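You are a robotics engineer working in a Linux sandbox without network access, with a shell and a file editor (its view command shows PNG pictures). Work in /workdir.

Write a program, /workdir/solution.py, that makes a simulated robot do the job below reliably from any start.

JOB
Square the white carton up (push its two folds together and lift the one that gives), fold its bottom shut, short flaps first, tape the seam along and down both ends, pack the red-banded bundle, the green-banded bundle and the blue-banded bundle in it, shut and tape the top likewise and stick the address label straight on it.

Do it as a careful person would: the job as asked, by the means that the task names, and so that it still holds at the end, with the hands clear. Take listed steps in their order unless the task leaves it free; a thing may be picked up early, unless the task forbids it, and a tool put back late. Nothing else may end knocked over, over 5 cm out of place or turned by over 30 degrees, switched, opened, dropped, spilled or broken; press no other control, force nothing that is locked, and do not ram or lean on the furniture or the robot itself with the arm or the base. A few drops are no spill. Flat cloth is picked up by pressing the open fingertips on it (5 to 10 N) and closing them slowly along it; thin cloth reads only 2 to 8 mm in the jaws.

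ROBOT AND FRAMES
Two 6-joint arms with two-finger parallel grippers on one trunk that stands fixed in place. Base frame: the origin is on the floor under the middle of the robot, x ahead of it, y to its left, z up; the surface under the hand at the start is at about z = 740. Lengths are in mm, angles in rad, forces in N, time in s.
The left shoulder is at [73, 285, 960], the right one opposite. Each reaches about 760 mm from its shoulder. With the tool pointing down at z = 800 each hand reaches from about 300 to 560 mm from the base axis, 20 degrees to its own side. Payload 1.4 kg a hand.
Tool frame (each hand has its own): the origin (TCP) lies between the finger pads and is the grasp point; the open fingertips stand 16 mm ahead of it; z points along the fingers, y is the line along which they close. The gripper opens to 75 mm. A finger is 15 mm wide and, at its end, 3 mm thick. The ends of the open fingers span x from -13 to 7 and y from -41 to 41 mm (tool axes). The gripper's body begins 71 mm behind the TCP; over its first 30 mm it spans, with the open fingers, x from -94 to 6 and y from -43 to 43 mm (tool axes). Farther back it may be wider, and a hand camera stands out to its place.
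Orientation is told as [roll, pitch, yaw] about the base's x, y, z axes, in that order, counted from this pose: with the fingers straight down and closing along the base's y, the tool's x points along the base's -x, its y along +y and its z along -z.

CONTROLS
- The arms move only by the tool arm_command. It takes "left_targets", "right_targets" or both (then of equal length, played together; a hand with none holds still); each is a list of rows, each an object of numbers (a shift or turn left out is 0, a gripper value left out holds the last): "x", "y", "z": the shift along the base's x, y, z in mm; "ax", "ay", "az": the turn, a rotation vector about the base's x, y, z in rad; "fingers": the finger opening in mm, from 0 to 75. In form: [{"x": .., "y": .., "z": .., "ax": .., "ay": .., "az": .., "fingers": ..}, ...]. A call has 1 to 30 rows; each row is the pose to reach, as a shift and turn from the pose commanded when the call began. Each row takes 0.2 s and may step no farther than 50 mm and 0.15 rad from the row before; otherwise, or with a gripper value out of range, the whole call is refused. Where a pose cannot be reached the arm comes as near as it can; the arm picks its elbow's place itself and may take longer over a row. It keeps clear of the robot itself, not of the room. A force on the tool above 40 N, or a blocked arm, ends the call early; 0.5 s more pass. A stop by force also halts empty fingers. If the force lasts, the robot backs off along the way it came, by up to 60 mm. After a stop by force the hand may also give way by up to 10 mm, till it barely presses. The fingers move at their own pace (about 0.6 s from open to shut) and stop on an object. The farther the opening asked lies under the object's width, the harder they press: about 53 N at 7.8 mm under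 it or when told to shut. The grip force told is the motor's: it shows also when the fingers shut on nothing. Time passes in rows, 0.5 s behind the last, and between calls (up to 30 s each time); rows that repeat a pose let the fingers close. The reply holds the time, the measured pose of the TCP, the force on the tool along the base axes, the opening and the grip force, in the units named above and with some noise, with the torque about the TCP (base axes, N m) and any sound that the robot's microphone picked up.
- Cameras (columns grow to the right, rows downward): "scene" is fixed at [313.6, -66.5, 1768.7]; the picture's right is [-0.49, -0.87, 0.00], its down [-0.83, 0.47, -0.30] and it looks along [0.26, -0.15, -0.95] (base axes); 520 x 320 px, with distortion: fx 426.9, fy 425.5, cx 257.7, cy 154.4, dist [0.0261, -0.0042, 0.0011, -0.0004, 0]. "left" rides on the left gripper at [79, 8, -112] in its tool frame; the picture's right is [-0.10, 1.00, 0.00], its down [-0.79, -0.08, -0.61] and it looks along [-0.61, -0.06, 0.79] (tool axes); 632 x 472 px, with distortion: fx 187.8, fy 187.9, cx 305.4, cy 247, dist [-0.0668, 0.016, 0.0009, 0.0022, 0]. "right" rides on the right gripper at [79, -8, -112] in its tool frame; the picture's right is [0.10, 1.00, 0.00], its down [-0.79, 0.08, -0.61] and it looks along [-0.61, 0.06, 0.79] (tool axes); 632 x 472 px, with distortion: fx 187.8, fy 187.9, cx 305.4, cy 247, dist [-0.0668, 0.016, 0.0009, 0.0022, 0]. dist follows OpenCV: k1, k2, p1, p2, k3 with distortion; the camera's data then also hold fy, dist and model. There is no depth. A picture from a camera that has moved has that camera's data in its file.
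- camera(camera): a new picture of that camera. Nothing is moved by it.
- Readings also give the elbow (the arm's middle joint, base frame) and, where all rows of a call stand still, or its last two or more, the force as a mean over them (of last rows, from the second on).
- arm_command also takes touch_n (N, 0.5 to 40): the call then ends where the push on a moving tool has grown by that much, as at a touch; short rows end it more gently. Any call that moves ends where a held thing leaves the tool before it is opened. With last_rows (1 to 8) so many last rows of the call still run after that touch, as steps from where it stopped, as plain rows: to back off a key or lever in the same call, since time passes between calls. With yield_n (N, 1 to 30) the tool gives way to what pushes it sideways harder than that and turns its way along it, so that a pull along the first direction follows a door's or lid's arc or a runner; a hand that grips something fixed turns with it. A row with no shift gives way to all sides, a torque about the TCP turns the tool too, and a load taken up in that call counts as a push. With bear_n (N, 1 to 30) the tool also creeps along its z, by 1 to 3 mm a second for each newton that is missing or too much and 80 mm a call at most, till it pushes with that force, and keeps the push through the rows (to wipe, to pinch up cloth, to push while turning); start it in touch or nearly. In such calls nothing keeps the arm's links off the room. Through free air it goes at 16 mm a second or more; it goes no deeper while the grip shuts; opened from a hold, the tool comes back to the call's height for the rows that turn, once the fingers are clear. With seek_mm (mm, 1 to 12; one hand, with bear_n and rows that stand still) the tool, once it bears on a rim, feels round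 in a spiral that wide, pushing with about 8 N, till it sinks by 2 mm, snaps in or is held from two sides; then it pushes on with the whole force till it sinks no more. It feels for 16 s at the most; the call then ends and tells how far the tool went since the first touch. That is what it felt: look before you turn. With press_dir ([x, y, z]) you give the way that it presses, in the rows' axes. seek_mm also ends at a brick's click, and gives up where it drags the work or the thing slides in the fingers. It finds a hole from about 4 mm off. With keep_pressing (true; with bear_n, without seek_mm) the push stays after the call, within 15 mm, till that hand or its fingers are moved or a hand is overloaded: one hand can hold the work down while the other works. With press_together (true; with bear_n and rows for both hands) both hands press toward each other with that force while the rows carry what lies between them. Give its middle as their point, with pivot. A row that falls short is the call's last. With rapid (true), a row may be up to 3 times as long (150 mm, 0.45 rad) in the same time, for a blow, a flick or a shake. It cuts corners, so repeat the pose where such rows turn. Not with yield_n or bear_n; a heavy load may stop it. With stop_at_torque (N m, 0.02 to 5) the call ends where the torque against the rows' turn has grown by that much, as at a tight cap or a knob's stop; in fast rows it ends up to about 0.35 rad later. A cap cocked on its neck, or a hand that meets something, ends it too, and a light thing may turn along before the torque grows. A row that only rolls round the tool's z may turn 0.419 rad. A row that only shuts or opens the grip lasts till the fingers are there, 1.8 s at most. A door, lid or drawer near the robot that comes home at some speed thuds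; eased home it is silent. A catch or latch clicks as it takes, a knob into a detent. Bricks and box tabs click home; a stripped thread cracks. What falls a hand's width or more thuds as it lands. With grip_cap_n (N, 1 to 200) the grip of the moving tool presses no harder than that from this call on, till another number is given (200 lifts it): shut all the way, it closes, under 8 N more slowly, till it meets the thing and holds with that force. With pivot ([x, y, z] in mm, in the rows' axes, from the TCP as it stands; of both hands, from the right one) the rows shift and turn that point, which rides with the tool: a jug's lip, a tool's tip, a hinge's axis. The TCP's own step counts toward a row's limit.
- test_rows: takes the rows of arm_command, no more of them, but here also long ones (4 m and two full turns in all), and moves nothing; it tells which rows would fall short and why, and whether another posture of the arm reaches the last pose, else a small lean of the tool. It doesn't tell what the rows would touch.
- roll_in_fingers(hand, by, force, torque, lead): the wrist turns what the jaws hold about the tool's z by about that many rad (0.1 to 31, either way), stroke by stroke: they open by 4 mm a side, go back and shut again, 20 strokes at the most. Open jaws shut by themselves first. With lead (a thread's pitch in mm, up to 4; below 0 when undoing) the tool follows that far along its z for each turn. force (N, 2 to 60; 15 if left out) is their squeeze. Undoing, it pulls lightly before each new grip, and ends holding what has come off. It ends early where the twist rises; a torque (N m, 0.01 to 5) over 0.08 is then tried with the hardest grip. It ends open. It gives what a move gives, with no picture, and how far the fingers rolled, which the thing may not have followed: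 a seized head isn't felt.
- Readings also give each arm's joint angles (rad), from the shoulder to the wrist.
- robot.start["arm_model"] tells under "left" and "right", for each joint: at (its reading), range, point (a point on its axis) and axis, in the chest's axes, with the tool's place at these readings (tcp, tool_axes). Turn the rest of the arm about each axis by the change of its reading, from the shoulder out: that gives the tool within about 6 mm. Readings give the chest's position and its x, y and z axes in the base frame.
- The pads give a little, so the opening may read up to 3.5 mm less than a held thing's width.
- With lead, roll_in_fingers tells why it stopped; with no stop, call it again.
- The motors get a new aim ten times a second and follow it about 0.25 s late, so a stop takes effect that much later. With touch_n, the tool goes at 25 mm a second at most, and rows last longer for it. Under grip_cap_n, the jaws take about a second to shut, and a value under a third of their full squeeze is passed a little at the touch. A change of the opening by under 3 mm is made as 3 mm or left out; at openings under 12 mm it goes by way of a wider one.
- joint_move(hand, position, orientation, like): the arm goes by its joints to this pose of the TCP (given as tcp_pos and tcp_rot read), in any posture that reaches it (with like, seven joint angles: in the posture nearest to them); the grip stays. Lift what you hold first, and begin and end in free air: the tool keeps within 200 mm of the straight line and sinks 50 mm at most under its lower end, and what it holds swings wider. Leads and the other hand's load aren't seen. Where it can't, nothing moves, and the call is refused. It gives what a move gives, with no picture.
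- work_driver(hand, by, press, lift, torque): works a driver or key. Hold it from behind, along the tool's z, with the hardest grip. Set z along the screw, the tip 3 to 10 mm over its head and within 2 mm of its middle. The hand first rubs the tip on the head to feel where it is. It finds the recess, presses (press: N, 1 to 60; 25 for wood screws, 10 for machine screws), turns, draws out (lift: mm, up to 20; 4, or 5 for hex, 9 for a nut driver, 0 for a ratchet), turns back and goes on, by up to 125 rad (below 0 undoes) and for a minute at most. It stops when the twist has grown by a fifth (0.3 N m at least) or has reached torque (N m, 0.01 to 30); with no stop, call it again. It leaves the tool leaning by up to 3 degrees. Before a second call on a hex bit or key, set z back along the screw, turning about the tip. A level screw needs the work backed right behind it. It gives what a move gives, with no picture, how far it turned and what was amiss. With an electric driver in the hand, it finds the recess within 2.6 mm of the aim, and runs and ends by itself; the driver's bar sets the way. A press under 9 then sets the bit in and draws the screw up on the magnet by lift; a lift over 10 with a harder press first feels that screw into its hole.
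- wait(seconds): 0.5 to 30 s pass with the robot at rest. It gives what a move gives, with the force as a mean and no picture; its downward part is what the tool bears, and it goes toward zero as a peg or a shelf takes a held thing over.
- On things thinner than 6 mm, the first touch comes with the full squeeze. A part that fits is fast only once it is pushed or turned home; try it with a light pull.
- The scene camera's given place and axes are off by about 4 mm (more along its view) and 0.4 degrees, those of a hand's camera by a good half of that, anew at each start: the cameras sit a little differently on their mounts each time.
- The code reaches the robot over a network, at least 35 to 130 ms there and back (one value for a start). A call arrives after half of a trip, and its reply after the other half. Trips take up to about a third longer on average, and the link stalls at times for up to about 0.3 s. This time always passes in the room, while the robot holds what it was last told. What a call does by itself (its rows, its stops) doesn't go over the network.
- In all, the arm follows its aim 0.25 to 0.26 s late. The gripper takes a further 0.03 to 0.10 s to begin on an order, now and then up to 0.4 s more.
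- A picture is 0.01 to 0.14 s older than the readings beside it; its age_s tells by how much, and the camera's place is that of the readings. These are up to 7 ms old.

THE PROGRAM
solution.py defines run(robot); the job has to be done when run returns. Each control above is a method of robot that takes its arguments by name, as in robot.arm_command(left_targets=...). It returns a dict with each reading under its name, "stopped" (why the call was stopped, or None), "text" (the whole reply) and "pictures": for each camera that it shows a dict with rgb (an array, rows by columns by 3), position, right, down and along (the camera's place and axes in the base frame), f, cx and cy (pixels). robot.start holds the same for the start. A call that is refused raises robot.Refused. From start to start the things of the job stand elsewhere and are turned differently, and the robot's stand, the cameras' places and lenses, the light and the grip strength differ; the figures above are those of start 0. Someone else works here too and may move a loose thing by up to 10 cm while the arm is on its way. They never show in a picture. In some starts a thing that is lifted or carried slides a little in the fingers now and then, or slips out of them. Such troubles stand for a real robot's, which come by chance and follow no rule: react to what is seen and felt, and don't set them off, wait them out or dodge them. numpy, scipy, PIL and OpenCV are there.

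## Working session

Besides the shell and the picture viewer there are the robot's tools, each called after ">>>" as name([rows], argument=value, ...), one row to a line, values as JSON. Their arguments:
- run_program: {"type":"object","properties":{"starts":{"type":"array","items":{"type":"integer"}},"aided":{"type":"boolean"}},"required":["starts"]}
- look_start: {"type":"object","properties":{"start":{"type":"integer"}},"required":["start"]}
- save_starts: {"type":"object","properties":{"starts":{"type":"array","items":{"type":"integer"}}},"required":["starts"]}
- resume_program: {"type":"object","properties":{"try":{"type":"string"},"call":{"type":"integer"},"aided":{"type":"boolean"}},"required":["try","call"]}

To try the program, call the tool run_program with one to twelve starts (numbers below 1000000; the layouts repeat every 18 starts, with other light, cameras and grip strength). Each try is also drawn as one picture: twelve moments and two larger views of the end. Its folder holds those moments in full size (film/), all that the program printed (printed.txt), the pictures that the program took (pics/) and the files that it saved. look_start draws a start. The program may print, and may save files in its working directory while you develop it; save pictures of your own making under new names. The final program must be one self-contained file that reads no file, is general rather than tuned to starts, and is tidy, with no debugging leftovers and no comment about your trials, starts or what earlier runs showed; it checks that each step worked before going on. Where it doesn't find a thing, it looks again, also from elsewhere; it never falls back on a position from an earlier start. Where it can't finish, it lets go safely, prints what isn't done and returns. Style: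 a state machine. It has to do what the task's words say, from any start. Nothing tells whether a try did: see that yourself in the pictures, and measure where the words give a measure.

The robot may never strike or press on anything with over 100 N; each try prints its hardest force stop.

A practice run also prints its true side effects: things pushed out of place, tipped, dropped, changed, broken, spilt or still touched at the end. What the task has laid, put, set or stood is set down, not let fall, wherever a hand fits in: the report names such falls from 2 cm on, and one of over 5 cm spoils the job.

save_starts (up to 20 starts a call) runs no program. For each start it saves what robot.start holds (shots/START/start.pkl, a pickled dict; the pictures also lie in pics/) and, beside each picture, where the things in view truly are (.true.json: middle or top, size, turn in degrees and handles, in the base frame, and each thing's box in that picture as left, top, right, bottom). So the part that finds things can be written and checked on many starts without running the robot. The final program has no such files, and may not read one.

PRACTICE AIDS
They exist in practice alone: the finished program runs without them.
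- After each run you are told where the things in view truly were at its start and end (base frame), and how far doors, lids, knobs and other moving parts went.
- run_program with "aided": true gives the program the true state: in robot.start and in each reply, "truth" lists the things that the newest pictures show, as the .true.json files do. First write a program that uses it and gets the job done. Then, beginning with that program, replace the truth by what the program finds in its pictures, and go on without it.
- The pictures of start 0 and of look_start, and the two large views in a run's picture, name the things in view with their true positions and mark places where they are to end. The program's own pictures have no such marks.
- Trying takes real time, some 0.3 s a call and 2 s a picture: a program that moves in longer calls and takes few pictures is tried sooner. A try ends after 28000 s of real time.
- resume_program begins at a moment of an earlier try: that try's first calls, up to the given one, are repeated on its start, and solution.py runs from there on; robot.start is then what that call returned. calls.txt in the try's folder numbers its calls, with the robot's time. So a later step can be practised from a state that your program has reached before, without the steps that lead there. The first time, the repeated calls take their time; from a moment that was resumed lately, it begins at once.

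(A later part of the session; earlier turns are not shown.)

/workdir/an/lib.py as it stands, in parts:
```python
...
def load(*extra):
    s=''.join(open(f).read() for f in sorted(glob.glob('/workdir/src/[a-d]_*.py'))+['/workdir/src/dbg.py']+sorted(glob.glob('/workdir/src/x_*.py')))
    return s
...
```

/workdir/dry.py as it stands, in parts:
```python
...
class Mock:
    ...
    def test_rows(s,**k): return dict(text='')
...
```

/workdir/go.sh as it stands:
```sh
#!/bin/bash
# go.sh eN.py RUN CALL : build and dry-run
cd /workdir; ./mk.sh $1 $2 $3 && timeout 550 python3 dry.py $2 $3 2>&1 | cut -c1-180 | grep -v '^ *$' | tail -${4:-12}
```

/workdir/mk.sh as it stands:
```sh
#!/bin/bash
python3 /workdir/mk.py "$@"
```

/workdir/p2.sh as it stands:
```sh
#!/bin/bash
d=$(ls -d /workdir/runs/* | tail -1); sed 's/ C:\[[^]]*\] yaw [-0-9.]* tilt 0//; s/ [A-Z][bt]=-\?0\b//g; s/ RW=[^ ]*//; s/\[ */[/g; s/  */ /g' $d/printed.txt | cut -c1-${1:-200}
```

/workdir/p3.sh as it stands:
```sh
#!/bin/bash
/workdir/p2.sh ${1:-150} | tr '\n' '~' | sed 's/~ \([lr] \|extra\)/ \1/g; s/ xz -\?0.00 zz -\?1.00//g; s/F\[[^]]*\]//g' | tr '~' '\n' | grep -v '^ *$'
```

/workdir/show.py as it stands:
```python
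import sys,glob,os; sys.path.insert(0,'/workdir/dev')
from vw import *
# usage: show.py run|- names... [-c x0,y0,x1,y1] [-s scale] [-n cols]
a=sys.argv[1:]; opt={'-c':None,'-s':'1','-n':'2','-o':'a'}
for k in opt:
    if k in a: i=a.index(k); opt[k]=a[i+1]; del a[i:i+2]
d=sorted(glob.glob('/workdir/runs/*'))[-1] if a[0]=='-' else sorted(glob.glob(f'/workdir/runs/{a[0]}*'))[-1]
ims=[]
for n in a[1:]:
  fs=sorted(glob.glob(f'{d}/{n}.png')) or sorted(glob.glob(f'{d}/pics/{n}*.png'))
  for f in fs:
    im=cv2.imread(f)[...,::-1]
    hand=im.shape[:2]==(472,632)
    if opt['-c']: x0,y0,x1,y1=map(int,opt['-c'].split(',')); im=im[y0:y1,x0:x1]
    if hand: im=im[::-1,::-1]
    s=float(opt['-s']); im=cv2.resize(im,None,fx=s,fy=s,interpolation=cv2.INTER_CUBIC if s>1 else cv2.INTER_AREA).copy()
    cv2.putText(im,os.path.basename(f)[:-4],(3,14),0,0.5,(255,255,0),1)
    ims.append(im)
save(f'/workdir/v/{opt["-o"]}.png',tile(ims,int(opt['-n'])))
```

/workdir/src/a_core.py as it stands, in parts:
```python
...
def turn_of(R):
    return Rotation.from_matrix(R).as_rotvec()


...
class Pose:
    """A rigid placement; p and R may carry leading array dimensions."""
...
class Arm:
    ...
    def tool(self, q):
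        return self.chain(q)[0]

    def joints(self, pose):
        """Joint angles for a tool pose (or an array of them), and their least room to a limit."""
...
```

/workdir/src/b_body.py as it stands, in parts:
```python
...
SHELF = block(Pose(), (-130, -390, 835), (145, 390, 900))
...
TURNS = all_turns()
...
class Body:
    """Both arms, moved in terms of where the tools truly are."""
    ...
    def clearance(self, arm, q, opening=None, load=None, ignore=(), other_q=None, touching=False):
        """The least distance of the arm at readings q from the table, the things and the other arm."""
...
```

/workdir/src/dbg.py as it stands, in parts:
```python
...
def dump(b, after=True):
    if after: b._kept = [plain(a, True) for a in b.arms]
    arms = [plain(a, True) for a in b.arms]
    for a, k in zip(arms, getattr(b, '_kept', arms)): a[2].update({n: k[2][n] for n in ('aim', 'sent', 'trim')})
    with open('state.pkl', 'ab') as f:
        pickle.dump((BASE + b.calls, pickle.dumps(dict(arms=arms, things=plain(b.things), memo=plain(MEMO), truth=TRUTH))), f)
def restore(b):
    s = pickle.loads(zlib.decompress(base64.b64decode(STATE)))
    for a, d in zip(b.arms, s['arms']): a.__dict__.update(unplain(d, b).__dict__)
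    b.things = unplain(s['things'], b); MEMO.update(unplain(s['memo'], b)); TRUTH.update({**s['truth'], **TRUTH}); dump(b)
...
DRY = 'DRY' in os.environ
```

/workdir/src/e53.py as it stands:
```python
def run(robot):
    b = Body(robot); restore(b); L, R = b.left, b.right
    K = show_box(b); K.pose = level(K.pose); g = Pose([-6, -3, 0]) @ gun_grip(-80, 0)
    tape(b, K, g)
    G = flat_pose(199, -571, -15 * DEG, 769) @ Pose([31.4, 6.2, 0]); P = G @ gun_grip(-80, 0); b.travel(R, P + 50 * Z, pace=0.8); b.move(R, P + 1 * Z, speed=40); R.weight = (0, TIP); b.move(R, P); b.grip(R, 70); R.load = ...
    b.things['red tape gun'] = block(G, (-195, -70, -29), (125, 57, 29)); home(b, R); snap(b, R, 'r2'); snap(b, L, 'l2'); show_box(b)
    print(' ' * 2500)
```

```bash
cd /workdir; sed -n 975,978p solution.py | cut -c1-200; python3 - <<'EOF'
import pickle
f=open('/workdir/runs/066_start1/log.pkl','rb'); L=[]
while True:
    try: L.append(pickle.load(f))
    except EOFError: break
print(len(L)); 
for l in L[-9:]: print(l.get('t'), l.get('right_tcp_pos'), l.get('right_tcp_rot'), l.get('right_joint angles'))
EOF
tail -8 runs/066_start1/calls.txt; grep -n "^BASE" runs/066_start1/solution.py | cut -c1-50
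```

```text
        b.follow({R: [Step(G(s, h, a), ft * t - fz * Z, point=pt) for s, h, a, ft, fz in rows]}, 45); K2 = true_box(b); print(BASE + b.calls, rows[-1], np.round(F.local(K2.pose.p)), end=''); brief(b, 
        return F.local(R.true_pose().at(pt))
    go((-140, -48, 85, 0, 0)); b.settle(R); go((-125.5, -48, 85, 3, 0)); p = go((-125.5, -48, 85, 6.5, 0), (-125.5, -48, 85, 6.5, 0)); d[0] = 0 if DRY else np.clip(p[0] + 125.5, -8, 8)
    go((-125.5, -16, 85, 6, -1)); go((-127, -16, 85, 0, 0), (-131, 19, 85, 0, -1), (-104, 19, 82, 0, 0)); p = go((-104, 12.5, 82, 0, 3), (-104, 12.5, 82, 0, 6)); d[2] = 0 if DRY else np.clip(p[2] - 12
42
385.0 [149.5, -574.0, 822.3] [-0.023, 0.018, 2.913] [-1.41, 0.204, 0.0, 2.276, 0.675, 1.546, 1.96]
None None None None
391.8 [452.6, -354.9, 1066.4] [-1.544, -1.436, 1.482] [-0.168, -0.377, 0.0, 2.573, -0.621, 1.466, -0.134]
392.6 [450.0, -348.9, 1069.4] [-1.609, -1.435, 1.555] [-0.152, -0.4, 0.0, 2.581, -0.616, 1.473, -0.136]
393.4 [449.0, -350.0, 1068.1] [-1.59, -1.435, 1.536] [-0.155, -0.4, 0.0, 2.585, -0.616, 1.468, -0.136]
394.2 [448.9, -350.5, 1066.4] [-1.538, -1.434, 1.485] [-0.159, -0.4, 0.0, 2.583, -0.609, 1.466, -0.136]
None None None None
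None None None None
None None None None
216 385.1 s camera
217 391.8 s arm_command
218 392.6 s arm_command
219 393.4 s arm_command
220 394.2 s arm_command
221 394.4 s camera
222 394.5 s camera
223 394.6 s camera
806:BASE, STATE = 0, None
1111:BASE = 182
```

```bash
cd /workdir; ./go.sh e53.py 066 220 90 | grep -v '^   [lr ]' | grep -v box | grep -v off
```

```text
state of call 220
press 0.32 30 55 [-0.59 -0.23 -0.77]
```

>>> resume_program(try="066_start1", call=220, aided=true)

```text
start 1: the program crashed; ended at 458 s after 33 calls; force stops 0; side effects: order gun is still touched; picture: runs/067_start1/film.png
truly, at the start (base frame, mm): red-banded bundle middle [689.0, 39.0, 757.0], turned 144.0 degrees; white carton inside top [359.0, -190.0, 818.0], turned -107.0 degrees; green-banded bundle middle [497.0, -15.0, 757.0], turned 33.0 degrees; blue-banded bundle middle [592.0, -75.0, 757.0], turned -135.0 degrees; address label middle [763.0, -82.0, 815.0], turned -155.0 degrees; white carton left bottom flap middle [331.0, -145.0, 748.0], turned to 0.0 degrees (shut 90.0, open 0.0); white carton front bottom flap middle [317.0, -177.0, 742.0], turned to 0.0 degrees (shut 90.0, open 0.0); white carton left wall middle [412.0, -169.0, 748.0], turned to 2.0 degrees (shut 90.0, open 0.0); white carton back bottom flap middle [274.0, -321.0, 751.0], turned to 0.0 degrees (shut 90.0, open 0.0); white carton back wall middle [359.0, -346.0, 751.0], turned to 178.0 degrees (shut 90.0, open 0.0); white carton left top flap middle [494.0, -193.0, 748.0], turned to 0.0 degrees (shut 90.0, open 0.0); white carton front top flap middle [487.0, -228.0, 742.0], turned to 0.0 degrees (shut 90.0, open 0.0); white carton back top flap middle [444.0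, -372.0, 751.0], turned to 0.0 degrees (shut 90.0, open 0.0); red tape gun middle [199.0, -571.0, 769.0], turned -15.0 degrees; carton leaflet middle [647.0, -493.0, 873.0], turned -129.0 degrees
truly, at the end (base frame, mm): white carton middle [372.0, -192.0, 866.0], turned -93.0 degrees; red-banded bundle middle [722.0, 73.0, 757.0], turned 138.0 degrees; white carton inside top [449.0, -195.0, 911.0], turned -93.0 degrees; green-banded bundle middle [615.0, 103.0, 757.0], turned 42.0 degrees; blue-banded bundle middle [664.0, 22.0, 757.0], turned -132.0 degrees; address label middle [763.0, -82.0, 815.0], turned -155.0 degrees; red tape gun middle [468.0, 78.0, 984.0], turned -92.0 degrees; white carton left wall middle [454.0, -87.0, 866.0], turned to 87.4 degrees (shut 90.0, open 0.0); white carton left bottom flap middle [450.0, -125.0, 913.0], turned to 89.7 degrees (shut 90.0, open 0.0); white carton left top flap middle [454.0, -87.0, 782.0], turned to 1.1 degrees (shut 90.0, open 0.0); white carton front bottom flap middle [410.0, -193.0, 917.0], turned to 90.0 degrees (shut 90.0, open 0.0); white carton back bottom flap middle [487.0, -203.0, 917.0], turned to 89.8 degrees (shut 90.0, open 0.0); white carton right bottom flap middle [447.0, -272.0, 913.0], turned to 89.7 degrees (shut 90.0, open 0.0); label feeder middle [774.0, -106.0, 777.0], turned -155.0 degrees
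truly, parts that move: white carton left bottom flap turns from 90 (shut) to 0 (open) degrees: 0 at the start, 0 to 90 on the way, 89.7 at the end; white carton front bottom flap turns from 90 (shut) to 0 (open) degrees: 0 at the start, 0 to 90.3 on the way, 90 at the end; white carton left wall turns from 90 (shut) to 0 (open) degrees: 2 at the start, 2 to 87.4 on the way, 87.4 at the end; white carton back bottom flap turns from 90 (shut) to 0 (open) degrees: 0 at the start, -1.5 to 90 on the way, 89.8 at the end; white carton back wall turns from 90 (shut) to 0 (open) degrees: 178 at the start, 92.6 to 178 on the way, 92.6 at the end; white carton left top flap turns from 90 (shut) to 0 (open) degrees: 0 at the start, 0 to 1.2 on the way, 1.1 at the end; white carton front top flap turns from 90 (shut) to 0 (open) degrees: 0 at the start, 0 to 1.6 on the way, 0.7 at the end; white carton back top flap turns from 90 (shut) to 0 (open) degrees: 0 at the start, -0.5 to 1 on the way, 0.3 at the end
) [-20.   3. -53.]   r [110.  14. -33.] off[-22.  14.  -4.] F[ 3. -1.  5.]
243 (125.5, -50, 18, -6, 1) [-20.   3. -53.]   r [111.  16. -60.] off[-22.  16.  -5.] F[ 3. -1.  3.]
245 (125.5, -50, 35, -5, 0) [-26.   2. -53.]   r [104.  14. -57.] off[-28.  14.  -2.] F[-3.  3.  4.]
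246 (150, -50, 35, 0, 0) [-26.   2. -54.]   r [172.  -1. -64.] off[15. -1. -9.] F[ 4. -1.  4.]
SHORT 248 left  row 11 (row 11: the arm would meet the other arm; short by 8.0 mm and 0.035 rad)
SHORT 250 left  row 4 (row 4: the arm would meet the other arm; short by 22.0 mm and 0.07 rad)
[250] box [ 449. -198.  866.] yaw -93 xz -0.00 zz -1.00 th 87 Lb90 Rb90 Fb90 Bb90
SHORT 251 right row 1 (row 1: the arm would meet the other arm; short by 19.0 mm and 0.035 rad)
SHORT 252 right row 1 (row 1: the arm would meet the other arm; short by 7.0 mm and 0.017 rad)
Traceback (most recent call last):
  File "solution.py", line 1131, in run
    G = flat_pose(199, -571, -15 * DEG, 769) @ Pose([31.4, 6.2, 0]); P = G @ gun_grip(-80, 0); b.travel(R, P + 50 * Z, pace=0.8); b.move(R, P + 1 * Z, speed=40); R.weight = (0, TIP); b.move(R, P); b.grip(R, 70); R.load = np.zeros((0, 4)); b.shift(R, 80 * Z); gun_truth(b)
                                                                                                                                                                                       ~~~~~~^^^^^^
  File "solution.py", line 376, in move
    return self.follow({arm: [Step(pose, push, fingers, point)]}, speed, **options)
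           ~~~~~~~~~~~^^^^^^^^^^^^^^^^^^^^^^^^^^^^^^^^^^^^^^^^^^^^^^^^^^^^^^^^^^^^^
  File "solution.py", line 373, in follow
    return self.play(paths, **options)
           ~~~~~~~~~^^^^^^^^^^^^^^^^^^
  File "solution.py", line 839, in g
    dump(self, False); r = f(self, *a, **k); dump(self); return r
                           ~^^^^^^^^^^^^^^^
  File "solution.py", line 343, in play
    reply = self.note(self.robot.arm_command(**targets, **options))
                      ~~~~~~~~~~~~~~~~~~~~~~^^^^^^^^^^^^^^^^^^^^^^
Refused: row 20 steps farther than a row can; nothing moved
```

```bash
cd /workdir; ./p3.sh; python3 show.py - l0 l1 r2 l2 -s0.8 -n2
```

```text
[220] box [452. -172. 866.] yaw -93 th 87 Lb90 Rb90 Fb90 Bb90 fit 3
221 (-140, -48, 85, 0, 0) [0. 0. -54.] r [-143. 2. -49.] off[-3. 2. -1.] 
225 (-125.5, -48, 85, 3, 0) [0. 0. -54.] r [-118. -1. -46.] off[7. -1. 2.] 
226 (-125.5, -48, 85, 6.5, 0) [0. 0. -53.] r [-119. -0. -46.] off[7. -0. 2.] 
227 (-125.5, -16, 85, 6, -1) [1. -1. -52.] r [-117. -2. -14.] off[2. -2. 2.] 
228 (-104, 19, 82, 0, 0) [0. 0. -53.] r [-96. 1. 20.] off[1. 1. 1.] 
229 (-104, 12.5, 82, 0, 6) [0. 0. -53.] r [-98. 6. 8.] off[-1. 6. -5.] 
230 (-65, 12.5, 82, 1, 6) [0. 0. -53.] r [-55. 3. 8.] off[4. 3. 1.] 
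231 (-25, 12.5, 82, 1, 6) [0. 0. -53.] r [-13. 5. 8.] off[5. 5. 0.] 
[234] box [453. -172. 866.] yaw -93 th 87 Lb90 Rb90 Fb90 Bb90 fit 3
235 (20, 12.5, 60, 1, 6) [0. 0. -53.] r [36. 4. 9.] off[9. 4. 1.] 
236 (65, 12.5, 38, 1, 6) [0. -0. -53.] r [80. 4. 9.] off[9. 4. 2.] 
SHORT 237 right row 1 (row 1: the arm would meet the other arm; short by 8.0 mm and 0.035 rad)
237 (104, 12.5, 18, 1, 6) [0. -0. -53.] r [81. 4. 8.] off[0. 0. 0.] 
press 0.41 30 55 [-0.59 -0.23 -0.77]
SHORT 238 left row 27 (row 27: the arm would meet the other arm; short by 33.0 mm and 0.105 rad)
SHORT 239 left row 1 (row 1: the arm would meet the other arm; short by 12.0 mm and 0.035 rad) l [-104. 234. 481.] off[0. 0. 0.] 
240 (132, -24, 18, 0, 0) [0. -0. -53.] r [154. -3. -37.] off[16. -3. -8.] 
241 (125.5, -24, 18, -2.5, 0) [0. -0. -53.] r [130. 5. -41.] off[-2. 5. -13.] 
242 (125.5, -24, 18, -6, 0) [-20. 3. -53.] r [110. 14. -33.] off[-22. 14. -4.] 
243 (125.5, -50, 18, -6, 1) [-20. 3. -53.] r [111. 16. -60.] off[-22. 16. -5.] 
245 (125.5, -50, 35, -5, 0) [-26. 2. -53.] r [104. 14. -57.] off[-28. 14. -2.] 
246 (150, -50, 35, 0, 0) [-26. 2. -54.] r [172. -1. -64.] off[15. -1. -9.] 
SHORT 248 left row 11 (row 11: the arm would meet the other arm; short by 8.0 mm and 0.035 rad)
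SHORT 250 left row 4 (row 4: the arm would meet the other arm; short by 22.0 mm and 0.07 rad)
[250] box [449. -198. 866.] yaw -93 th 87 Lb90 Rb90 Fb90 Bb90
SHORT 251 right row 1 (row 1: the arm would meet the other arm; short by 19.0 mm and 0.035 rad)
SHORT 252 right row 1 (row 1: the arm would meet the other arm; short by 7.0 mm and 0.017 rad)
Traceback (most recent call last):
 File "solution.py", line 1131, in run
 G = flat_pose(199, -571, -15 * DEG, 769) @ Pose([31.4, 6.2, 0]); P = G @ gun_grip(-80, 0); b.travel(R, P + 50 * Z, pace=0.8); b.move(R, P + 1 * Z, sp
^^^^^^
 File "solution.py", line 376, in move
 return self.follow({arm: [Step(pose, push, fingers, point)]}, speed, **options)
^^^^^^^^^^^^^^^^^^^^^^^^^^^^^^^^^^^^^^^^^^^^^^^^^^^^^^^^^^^^^
 File "solution.py", line 373, in follow
 return self.play(paths, **options)
^^^^^^^^^^^^^^^^^^
 File "solution.py", line 839, in g
 dump(self, False); r = f(self, *a, **k); dump(self); return r
^^^^^^^^^^^^^^^
 File "solution.py", line 343, in play
 reply = self.note(self.robot.arm_command(**targets, **options))
^^^^^^^^^^^^^^^^^^^^^^
^^
Refused: row 20 steps farther than a row can; nothing moved
```

View /workdir/v/a.png

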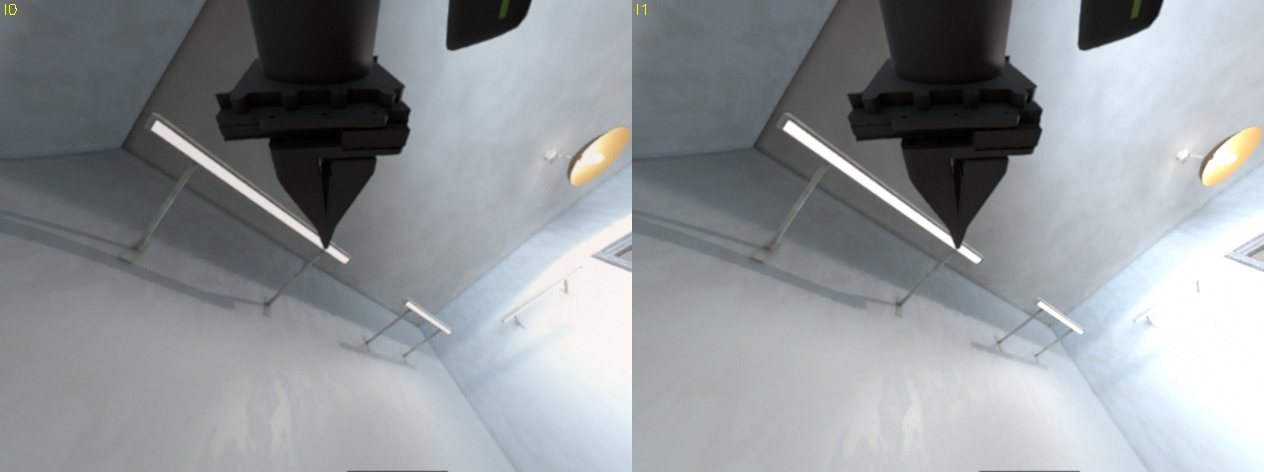

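```bash
cd /workdir; cat > src/e54.py <<'EOF'
def run(robot):
    b = Body(robot); restore(b); L, R = b.left, b.right; rng = np.random.default_rng(3); out = []
    b.things = {'shelf': SHELF}
    for a in b.arms: a.errors *= 0; a.load = np.zeros((0, 4))
    def row(arm, P): return dict(zip(('x', 'y', 'z', 'ax', 'ay', 'az'), map(float, np.r_[P.p - arm.sent.p, turn_of(P.R @ arm.sent.R.T)])))
    q0 = {a: a.joints(a.sent)[0] for a in b.arms}
    while len(out) < (3 if DRY else 260):
        q = {}
        for a in b.arms:
            while True:
                P = Pose(np.array([rng.uniform(280, 520), rng.uniform(-220, 150), rng.uniform(850, 1080)]), TURNS[rng.integers(len(TURNS))]); qq, room = a.joints(P)
                if room > 0.1 and P.R[2, 2] < 0.2 and b.clearance(a, qq, ignore=('arm',)) > 25: q[a] = qq; break
        # right goes first, then the left closes in
        mid = np.array([0.2, 0.2, 1.8, 1.0, 1.57, 0]); 
        cl = lambda ql, qr: float(b.clearance(L, ql, other_q=qr))
        if cl(q[L], q[R]) > -25 or cl(mid, q[R]) < 70: continue
        path = np.linspace(mid, q[L], 200); c = b.clearance(L, path, other_q=q[R]); k0 = int(np.argmax(c < 65)); k1 = int(np.argmax(c < -24))
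        ql = [(q0[L] + mid) / 2, mid, mid, mid] + list(np.linspace(mid, path[k0], 4)[1:]) + list(np.linspace(path[k0], path[k1], 22)); qr = [q0[R], q0[R], (q0[R] + q[R]) / 2] + [q[R]] * (len(ql) - 3)
        try: r = robot.test_rows(left_targets=[row(L, L.tool(x)) for x in ql], right_targets=[row(R, R.tool(x)) for x in qr])
        except robot.Refused as e: print(e); continue
        out.append((ql, qr, r.get('text')))
        if len(out) < 3: print(r.get('text')[:700], [k for k in r])
    pickle.dump((out, L.fingers, R.fingers), open('probe.pkl', 'wb')); print(' ' * 2500)
EOF
./go.sh e54.py 064 161 5
```

```text
state of call 161
 ['text']
 ['text']
```

>>> resume_program(try="064_start1", call=161)

```text
start 1: the program ran to its end; ended at 349 s after 260 calls; force stops 0; side effects: none; picture: runs/068_start1/film.png
truly, at the start (base frame, mm): red-banded bundle middle [689.0, 39.0, 757.0], turned 144.0 degrees; white carton inside top [359.0, -190.0, 818.0], turned -107.0 degrees; green-banded bundle middle [497.0, -15.0, 757.0], turned 33.0 degrees; blue-banded bundle middle [592.0, -75.0, 757.0], turned -135.0 degrees; address label middle [763.0, -82.0, 815.0], turned -155.0 degrees; white carton left bottom flap middle [331.0, -145.0, 748.0], turned to 0.0 degrees (shut 90.0, open 0.0); white carton front bottom flap middle [317.0, -177.0, 742.0], turned to 0.0 degrees (shut 90.0, open 0.0); white carton left wall middle [412.0, -169.0, 748.0], turned to 2.0 degrees (shut 90.0, open 0.0); white carton back bottom flap middle [274.0, -321.0, 751.0], turned to 0.0 degrees (shut 90.0, open 0.0); white carton back wall middle [359.0, -346.0, 751.0], turned to 178.0 degrees (shut 90.0, open 0.0); white carton left top flap middle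 [494.0, -193.0, 748.0], turned to 0.0 degrees (shut 90.0, open 0.0); white carton front top flap middle [487.0, -228.0, 742.0], turned to 0.0 degrees (shut 90.0, open 0.0); white carton back top flap middle [444.0, -372.0, 751.0], turned to 0.0 degrees (shut 90.0, open 0.0); red tape gun middle [199.0, -571.0, 769.0], turned -15.0 degrees; carton leaflet middle [647.0, -493.0, 873.0], turned -129.0 degrees
truly, at the end (base frame, mm): white carton middle [380.0, -150.0, 866.0], turned -92.0 degrees; red-banded bundle middle [722.0, 73.0, 757.0], turned 138.0 degrees; white carton inside top [457.0, -152.0, 911.0], turned -92.0 degrees; green-banded bundle middle [615.0, 103.0, 757.0], turned 42.0 degrees; blue-banded bundle middle [664.0, 22.0, 757.0], turned -132.0 degrees; address label middle [763.0, -82.0, 815.0], turned -155.0 degrees; white carton right bottom flap middle [456.0, -238.0, 937.0], turned to 50.8 degrees (shut 90.0, open 0.0); white carton right wall middle [454.0, -267.0, 866.0], turned to 87.3 degrees (shut 90.0, open 0.0); white carton left bottom flap middle [458.0, -73.0, 938.0], turned to 49.1 degrees (shut 90.0, open 0.0); white carton left wall middle [460.0, -44.0, 866.0], turned to 87.3 degrees (shut 90.0, open 0.0); white carton front bottom flap middle [379.0, -150.0, 955.0], turned to -1.4 degrees (shut 90.0, open 0.0); red tape gun middle [199.0, -571.0, 769.0], turned -15.0 degrees; white carton right top flap middle [454.0, -267.0, 782.0], turned to 0.2 degrees (shut 90.0, open 0.0); white carton left top flap middle [460.0, -45.0, 782.0], turned to 1.3 degrees (shut 90.0, open 0.0); white carton back bottom flap middle [534.0, -161.0, 955.0], turned to -1.4 degrees (shut 90.0, open 0.0); white carton back wall middle [534.0, -161.0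, 866.0], turned to 92.7 degrees (shut 90.0, open 0.0)
truly, parts that move: white carton left bottom flap turns from 90 (shut) to 0 (open) degrees: 0 at the start, 0 to 49.1 on the way, 49.1 at the end; white carton front bottom flap turns from 90 (shut) to 0 (open) degrees: 0 at the start, -1.4 to 0 on the way, -1.4 at the end; white carton left wall turns from 90 (shut) to 0 (open) degrees: 2 at the start, 2 to 87.3 on the way, 87.3 at the end; white carton back bottom flap turns from 90 (shut) to 0 (open) degrees: 0 at the start, -1.4 to 0 on the way, -1.4 at the end; white carton back wall turns from 90 (shut) to 0 (open) degrees: 178 at the start, 92.7 to 178 on the way, 92.7 at the end; white carton left top flap turns from 90 (shut) to 0 (open) degrees: 0 at the start, 0 to 1.3 on the way, 1.3 at the end; white carton front top flap turns from 90 (shut) to 0 (open) degrees: 0 at the start, 0 to 0 on the way, 0 at the end; white carton back top flap turns from 90 (shut) to 0 (open) degrees: 0 at the start, 0 to 0 on the way, 0 at the end
```

```bash
cd /workdir; ./p2.sh 900 | head -12
```

```text
left hand would fall short: row 19, 20, 21, 22, 23, 24, 25, 26, 27, 28, 29 (row 19: the arm would meet the other arm; short by 5.0 mm and 0.035 rad; another posture of the arm reaches the last pose) ['stopped', 'text', 'left hand would fall short', 'pictures']
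left hand would fall short: row 29 (row 29: the arm would meet the other arm; short by 7.0 mm and 0.07 rad; another posture of the arm reaches the last pose) ['stopped', 'text', 'left hand would fall short', 'pictures']
 
```

```bash
cd /workdir; ls; wc -l src/*; cat src/a_core.py
```

```text
__pycache__
an
dev
dry.py
film.py
go.sh
kin0.py
lg.py
mk.py
mk.sh
p2.sh
p3.sh
pics
pr.sh
runs
shots
show.py
solution.py
src
start0
v
   260 src/a_core.py
   251 src/b_body.py
   168 src/c_see.py
    47 src/d_carton.py
   140 src/dbg.py
    11 src/e10.py
    34 src/e11.py
    34 src/e12.py
    23 src/e13.py
    17 src/e14.py
    24 src/e15.py
    13 src/e16.py
    19 src/e17.py
    16 src/e18.py
    28 src/e19.py
    29 src/e20.py
    24 src/e21.py
    19 src/e22.py
    23 src/e23.py
    30 src/e24.py
    22 src/e25.py
    20 src/e26.py
    30 src/e27.py
     4 src/e28.py
     8 src/e29.py
    13 src/e30.py
    11 src/e31.py
    14 src/e32.py
     9 src/e33.py
    15 src/e34.py
    11 src/e35.py
    13 src/e36.py
    10 src/e37.py
    12 src/e38.py
     6 src/e39.py
    16 src/e40.py
    10 src/e41.py
    11 src/e42.py
    13 src/e43.py
    10 src/e44.py
    13 src/e45.py
    12 src/e46.py
    19 src/e47.py
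    12 src/e48.py
     8 src/e49.py
     6 src/e50.py
    23 src/e51.py
    20 src/e52.py
     7 src/e53.py
    23 src/e54.py
    34 src/e7.py
    21 src/e8.py
    27 src/e9.py
    18 src/off.py
    69 src/x_fold.py
    57 src/x_gun.py
    42 src/x_iron.py
    43 src/x_lib.py
    49 src/x_pinch.py
  1971 total
import math

import cv2
import numpy as np
from scipy.ndimage import map_coordinates
from scipy.spatial.transform import Rotation

X, Y, Z = np.eye(3)
TABLE = 740.0
DEG = math.pi / 180


class Failed(Exception):
    """A step could not be done."""


# ---------------------------------------------------------------- geometry

def norm(v):
    return np.linalg.norm(v, axis=-1)


def unit(v):
    v = np.asarray(v, float)
    return v / norm(v)[..., None]


def turn(v):
    """Rotation matrix of a rotation vector (or of an array of them)."""
    return Rotation.from_rotvec(np.asarray(v, float)).as_matrix()


def turn_of(R):
    return Rotation.from_matrix(R).as_rotvec()


def about(axis, angle):
    """Rotation matrices about one unit axis."""
    K = np.array([[0, -axis[2], axis[1]], [axis[2], 0, -axis[0]], [-axis[1], axis[0], 0]], float)
    angle = np.asarray(angle, float)[..., None, None]
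    return np.eye(3) + np.sin(angle) * K + (1 - np.cos(angle)) * (K @ K)


def wrap(angle):
    return (angle + math.pi) % (2 * math.pi) - math.pi


def axes(z, x=None, y=None):
    """Rotation matrix with this z axis and, as nearly as can be, this x or y axis."""
    z = unit(z)
    if x is None:
        x = np.cross(y, z)
    x = unit(x - z * np.dot(x, z))
    return np.column_stack([x, np.cross(z, x), z])


class Pose:
    """A rigid placement; p and R may carry leading array dimensions."""

    def __init__(self, p=(0, 0, 0), R=np.eye(3)):
        self.p, self.R = np.array(p, float), np.array(R, float)

    def __matmul__(self, other):
        return Pose(self.p + (self.R @ other.p[..., None])[..., 0], self.R @ other.R)

    def __add__(self, shift):
        return Pose(self.p + shift, self.R)

    def __getitem__(self, index):
        return Pose(self.p[index], self.R[index])

    def inverse(self):
        back = np.swapaxes(self.R, -1, -2)
        return Pose(-(back @ self.p[..., None])[..., 0], back)

    def at(self, points):
        """Points of this frame in the outer frame."""
        points = np.asarray(points, float)
        if points.ndim == 1:
            return self.R @ points + self.p
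        return points @ np.swapaxes(self.R, -1, -2) + self.p[..., None, :]

    def local(self, points):
        return (np.asarray(points, float) - self.p) @ self.R

    def nudged(self, change):
        """Shifted by change[:3] and turned by change[3:] (degrees), both in its own axes."""
        return self @ Pose(change[:3], turn(np.asarray(change[3:6]) * DEG))

    def toward(self, other, part):
        return Pose(self.p + part * (other.p - self.p), turn(part * turn_of(other.R @ self.R.T)) @ self.R)

    def gap(self, other):
        return norm(other.p - self.p), norm(turn_of(other.R @ self.R.T))


def flat_pose(x, y, yaw, z=TABLE):
    return Pose([x, y, z], about(Z, yaw))


def yaw_of(pose):
    return math.atan2(pose.R[1, 0], pose.R[0, 0])


class Block:
    """An oriented box that the arms keep clear of."""

    def __init__(self, pose, size):
        self.pose, self.half = pose, np.asarray(size, float) / 2

    def distance(self, points):
        d = np.abs(self.pose.local(points)) - self.half
        return norm(np.maximum(d, 0)) + np.minimum(d.max(-1), 0)


def block(pose, low, high):
    low, high = np.array(low, float), np.array(high, float)
    return Block(pose @ Pose((low + high) / 2), high - low)


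def solve(residual, x, prior, scale, rounds=5):
    """Robust least squares. prior holds the spread allowed to each unknown around its first value."""
    x = np.array(x, float)
    first, prior = x.copy(), np.asarray(prior, float)
    for k in range(rounds):
        r = residual(x)
        if k % 3 == 0:
            J = np.array([(residual(x + 0.01 * e) - r) / 0.01 for e in np.eye(len(x))]).T
        width = scale * max(1.0, 2.0 ** (rounds - 3 - k))
        weight = 1 / (width ** 2 + r ** 2)
        H = J.T @ (J * weight[:, None]) + np.diag(prior ** -2.0)
        x -= np.linalg.solve(H, J.T @ (weight * r) + (x - first) / prior ** 2)
    return x, np.sqrt(np.diag(np.linalg.inv(H)))


# ---------------------------------------------------------------- arm model

LOW = np.array([-2.583, -1.536, 0.035, -1.536, 0.035, -2.059])
HIGH = np.array([3.019, 2.059, 3.054, 1.536, 3.107, 2.059])
STIFFNESS = np.array([80, 80, 80, 10, 10, 10.0])               # N m per rad, of the joint servos
FLEX = np.array([0.08, 0.08, 0.03, 0.35, 0.35, 0.35]) * DEG    # rad per N m, unseen by the encoders
PLAY = np.array([0, 0, 0, 0.13, 0.13, 0]) * DEG
UPPER_ARM, FOREARM, ELBOW_BEND = 264.0, math.hypot(245, 60), math.atan2(60, 245)
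WRIST_TO_TOOL = np.array([44.0, 0, 166.3])
TIP = np.array([0, 0, 16.0])
READ_UPRIGHT = np.diag([-1.0, 1.0, -1.0])


def hand_balls(opening):
    """The gripper and its camera as balls (x, y, z, radius) in the tool frame."""
    balls = []
    for side in (1, -1):
        for z, xs, r in ((14, (-6, 4), 2), (5, (-13, -4, 4), 3), (-7, (-22, -9, 3), 4.5), (-21, (-32, -15, 1), 7),
                         (-37, (-46, -24, -2), 10), (-58, (-80, -55, -30, -5), 14)):
            balls += [(x, side * (opening / 2 + r), z, r) for x in xs]
        balls += [(x, side * 26, -86, 19) for x in (-77, -44, -11)]
    balls += [(x, 0, -86, 19) for x in (-77, -11)] + [(-44, 0, z, 35) for z in (-120, -155, -190)]
    balls += [(10, 0, -125, 14), (40, 0, -125, 14), (82, -9, -120, 24), (82, 9, -120, 24)]
    return np.array(balls, float)


class Arm:
    """One arm: its kinematics, what was last read from it, and how far these readings are off."""

    def __init__(self, name):
        self.name, self.side = name, 1 if name == 'left' else -1
        self.base = np.array([60.0, 300.0 * self.side, 960.0])
        self.tool_axes = np.array([[1.0, 0, 0], [0, 0, -self.side], [0, self.side, 0]])
        self.errors = np.zeros(15)      # joint zeros (deg), base shift (mm), camera mount (mm, deg)
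        self.load = np.zeros((0, 4))    # what the hand holds, as balls in the tool frame
        self.weight = (0.0, TIP)        # its weight, and where in the tool frame that acts
        self.fingers = 75.0
        self.trim = np.zeros(6)
        self.q = self.read = self.sent = self.aim = self.force = self.opening = self.squeeze = None

    def chain(self, q):
        """Tool pose, joint places and joint axes for joint angles (or an array of them)."""
        q = np.asarray(q, float)
        R0 = about(Z, -self.side * q[..., 0])
        R1, R2, R3 = (R0 @ about(Y, q[..., 1:k].sum(-1)) for k in (2, 3, 4))
        R4 = R3 @ about(-self.side * X, q[..., 4])
        R = R4 @ about(Y, q[..., 5]) @ self.tool_axes
        shoulder = self.base + 20 * R0[..., 0]
        elbow = shoulder + UPPER_ARM * R1[..., 2]
        wrist = elbow + R2 @ np.array([-60.0, 0, 245])
        cross = wrist + 74 * R3[..., 2]
        places = np.stack([shoulder - 20 * R0[..., 0], shoulder, elbow, wrist, cross, cross], -2)
        ways = np.stack([-self.side * R0[..., 2], R0[..., 1], R0[..., 1], R0[..., 1],
                         -self.side * R3[..., 0], R4[..., 1]], -2)
        return Pose(cross + R @ WRIST_TO_TOOL, R), places, ways

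    def tool(self, q):
        return self.chain(q)[0]

    def joints(self, pose):
        """Joint angles for a tool pose (or an array of them), and their least room to a limit."""
        d = pose.p - pose.R @ WRIST_TO_TOOL - self.base
        heading = np.arctan2(d[..., 1], d[..., 0])
        R = about(Z, -heading) @ pose.R
        q4 = np.arccos(np.clip(-self.side * R[..., 1, 2], -1, 1))
        pitch = np.arctan2(R[..., 0, 2], R[..., 2, 2])
        roll = about(-self.side * X, -q4) @ about(Y, -pitch) @ R @ self.tool_axes.T
        out = np.hypot(d[..., 0], d[..., 1]) - 20 - 74 * np.sin(pitch)
        up = d[..., 2] - 74 * np.cos(pitch)
        c = (out ** 2 + up ** 2 - UPPER_ARM ** 2 - FOREARM ** 2) / (2 * UPPER_ARM * FOREARM)
        bend = np.arccos(np.clip(c, -1, 1))
        q1 = np.arctan2(out, up) - np.arctan2(FOREARM * np.sin(bend), UPPER_ARM + FOREARM * np.cos(bend))
        q2 = bend + ELBOW_BEND
        q = np.stack([-self.side * heading, q1, q2, wrap(pitch - q1 - q2), q4,
                      np.arctan2(roll[..., 0, 2], roll[..., 0, 0])], -1)
        room = np.minimum(np.minimum(q - LOW, HIGH - q).min(-1), bend - 0.25 - 3 * np.maximum(c - 1, 0))
        return q, room

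    def torques(self, q, force, point, moment=(0, 0, 0)):
        """Joint torques (N m) that a force at a point of the tool and a moment (N mm) give."""
        tool, places, ways = self.chain(q)
        return (ways * (np.cross(tool.at(point) - places, force) + moment)).sum(-1) / 1000

    def sag(self, q, outside=0.0):
        """How far the links bend beyond the encoders, under their weight and outside torques."""
        tool, places, ways = self.chain(q)
        masses = ((1.24, (places[1] + places[2]) / 2), (0.85, (places[2] + places[3]) / 2),
                  (0.46, 0.3 * places[3] + 0.7 * places[4]), (0.35, tool.at([-44, 0, -160])),
                  (0.6, tool.at([-35, 0, -90])))
        torque = np.zeros(6) + outside
        for k, (mass, centre) in enumerate(masses):
            torque[:k + 2] += (ways * np.cross(centre - places, -9.81e-3 * mass * Z)).sum(-1)[:k + 2]
        return FLEX * torque + PLAY * np.tanh(torque / 0.05)

    def order(self, q, torque=0.0):
        """The joint command that holds the arm at q, carries its load and exerts these torques."""
        torque = torque + self.torques(q, self.weight[0] * Z, self.weight[1])
        return q - self.sag(q, -torque) + torque / STIFFNESS + self.trim

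    def bent(self):
        """The joints as read, with the bending that the present load gives."""
        strain = self.q - self.joints(self.sent)[0]
        strain -= np.clip(strain, -0.7 * DEG, 0.7 * DEG)
        return self.q + self.sag(self.q, strain * STIFFNESS)

    def true_pose(self, bent=None, errors=None):
        bent = self.bent() if bent is None else bent
        errors = self.errors if errors is None else errors
        return self.tool(bent + errors[:6] * DEG) + errors[6:9]

    def reach(self, pose):
        """The readings at which the tool truly stands at this pose, and their room to the limits."""
        q, room = self.joints(pose + -self.errors[6:9])
        q = q - self.errors[:6] * DEG
        return q, np.minimum(room, np.minimum(q - LOW, HIGH - q).min(-1))

    def balls(self, q, opening=None, load=None):
        """Centres and radii of balls that fill the arm and its load, for readings q."""
        tool, places, _ = self.chain(np.asarray(q) + self.errors[:6] * DEG)
        hand = np.vstack([hand_balls(self.fingers if opening is None else opening),
                          self.load if load is None else load])
        links = [places[..., a, :] * (1 - t) + places[..., a + 1, :] * t
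                 for a, t in ((1, 0.45), (1, 0.7), (1, 1), (2, 0.25), (2, 0.5), (2, 0.75), (2, 1), (3, 0.6))]
        centres = np.concatenate([np.stack(links, -2), tool.at(hand[:, :3])], -2) + self.errors[6:9]
        return centres, np.r_[42, 42, 52, 48, 44, 40, 42, 40, hand[:, 3]]
```

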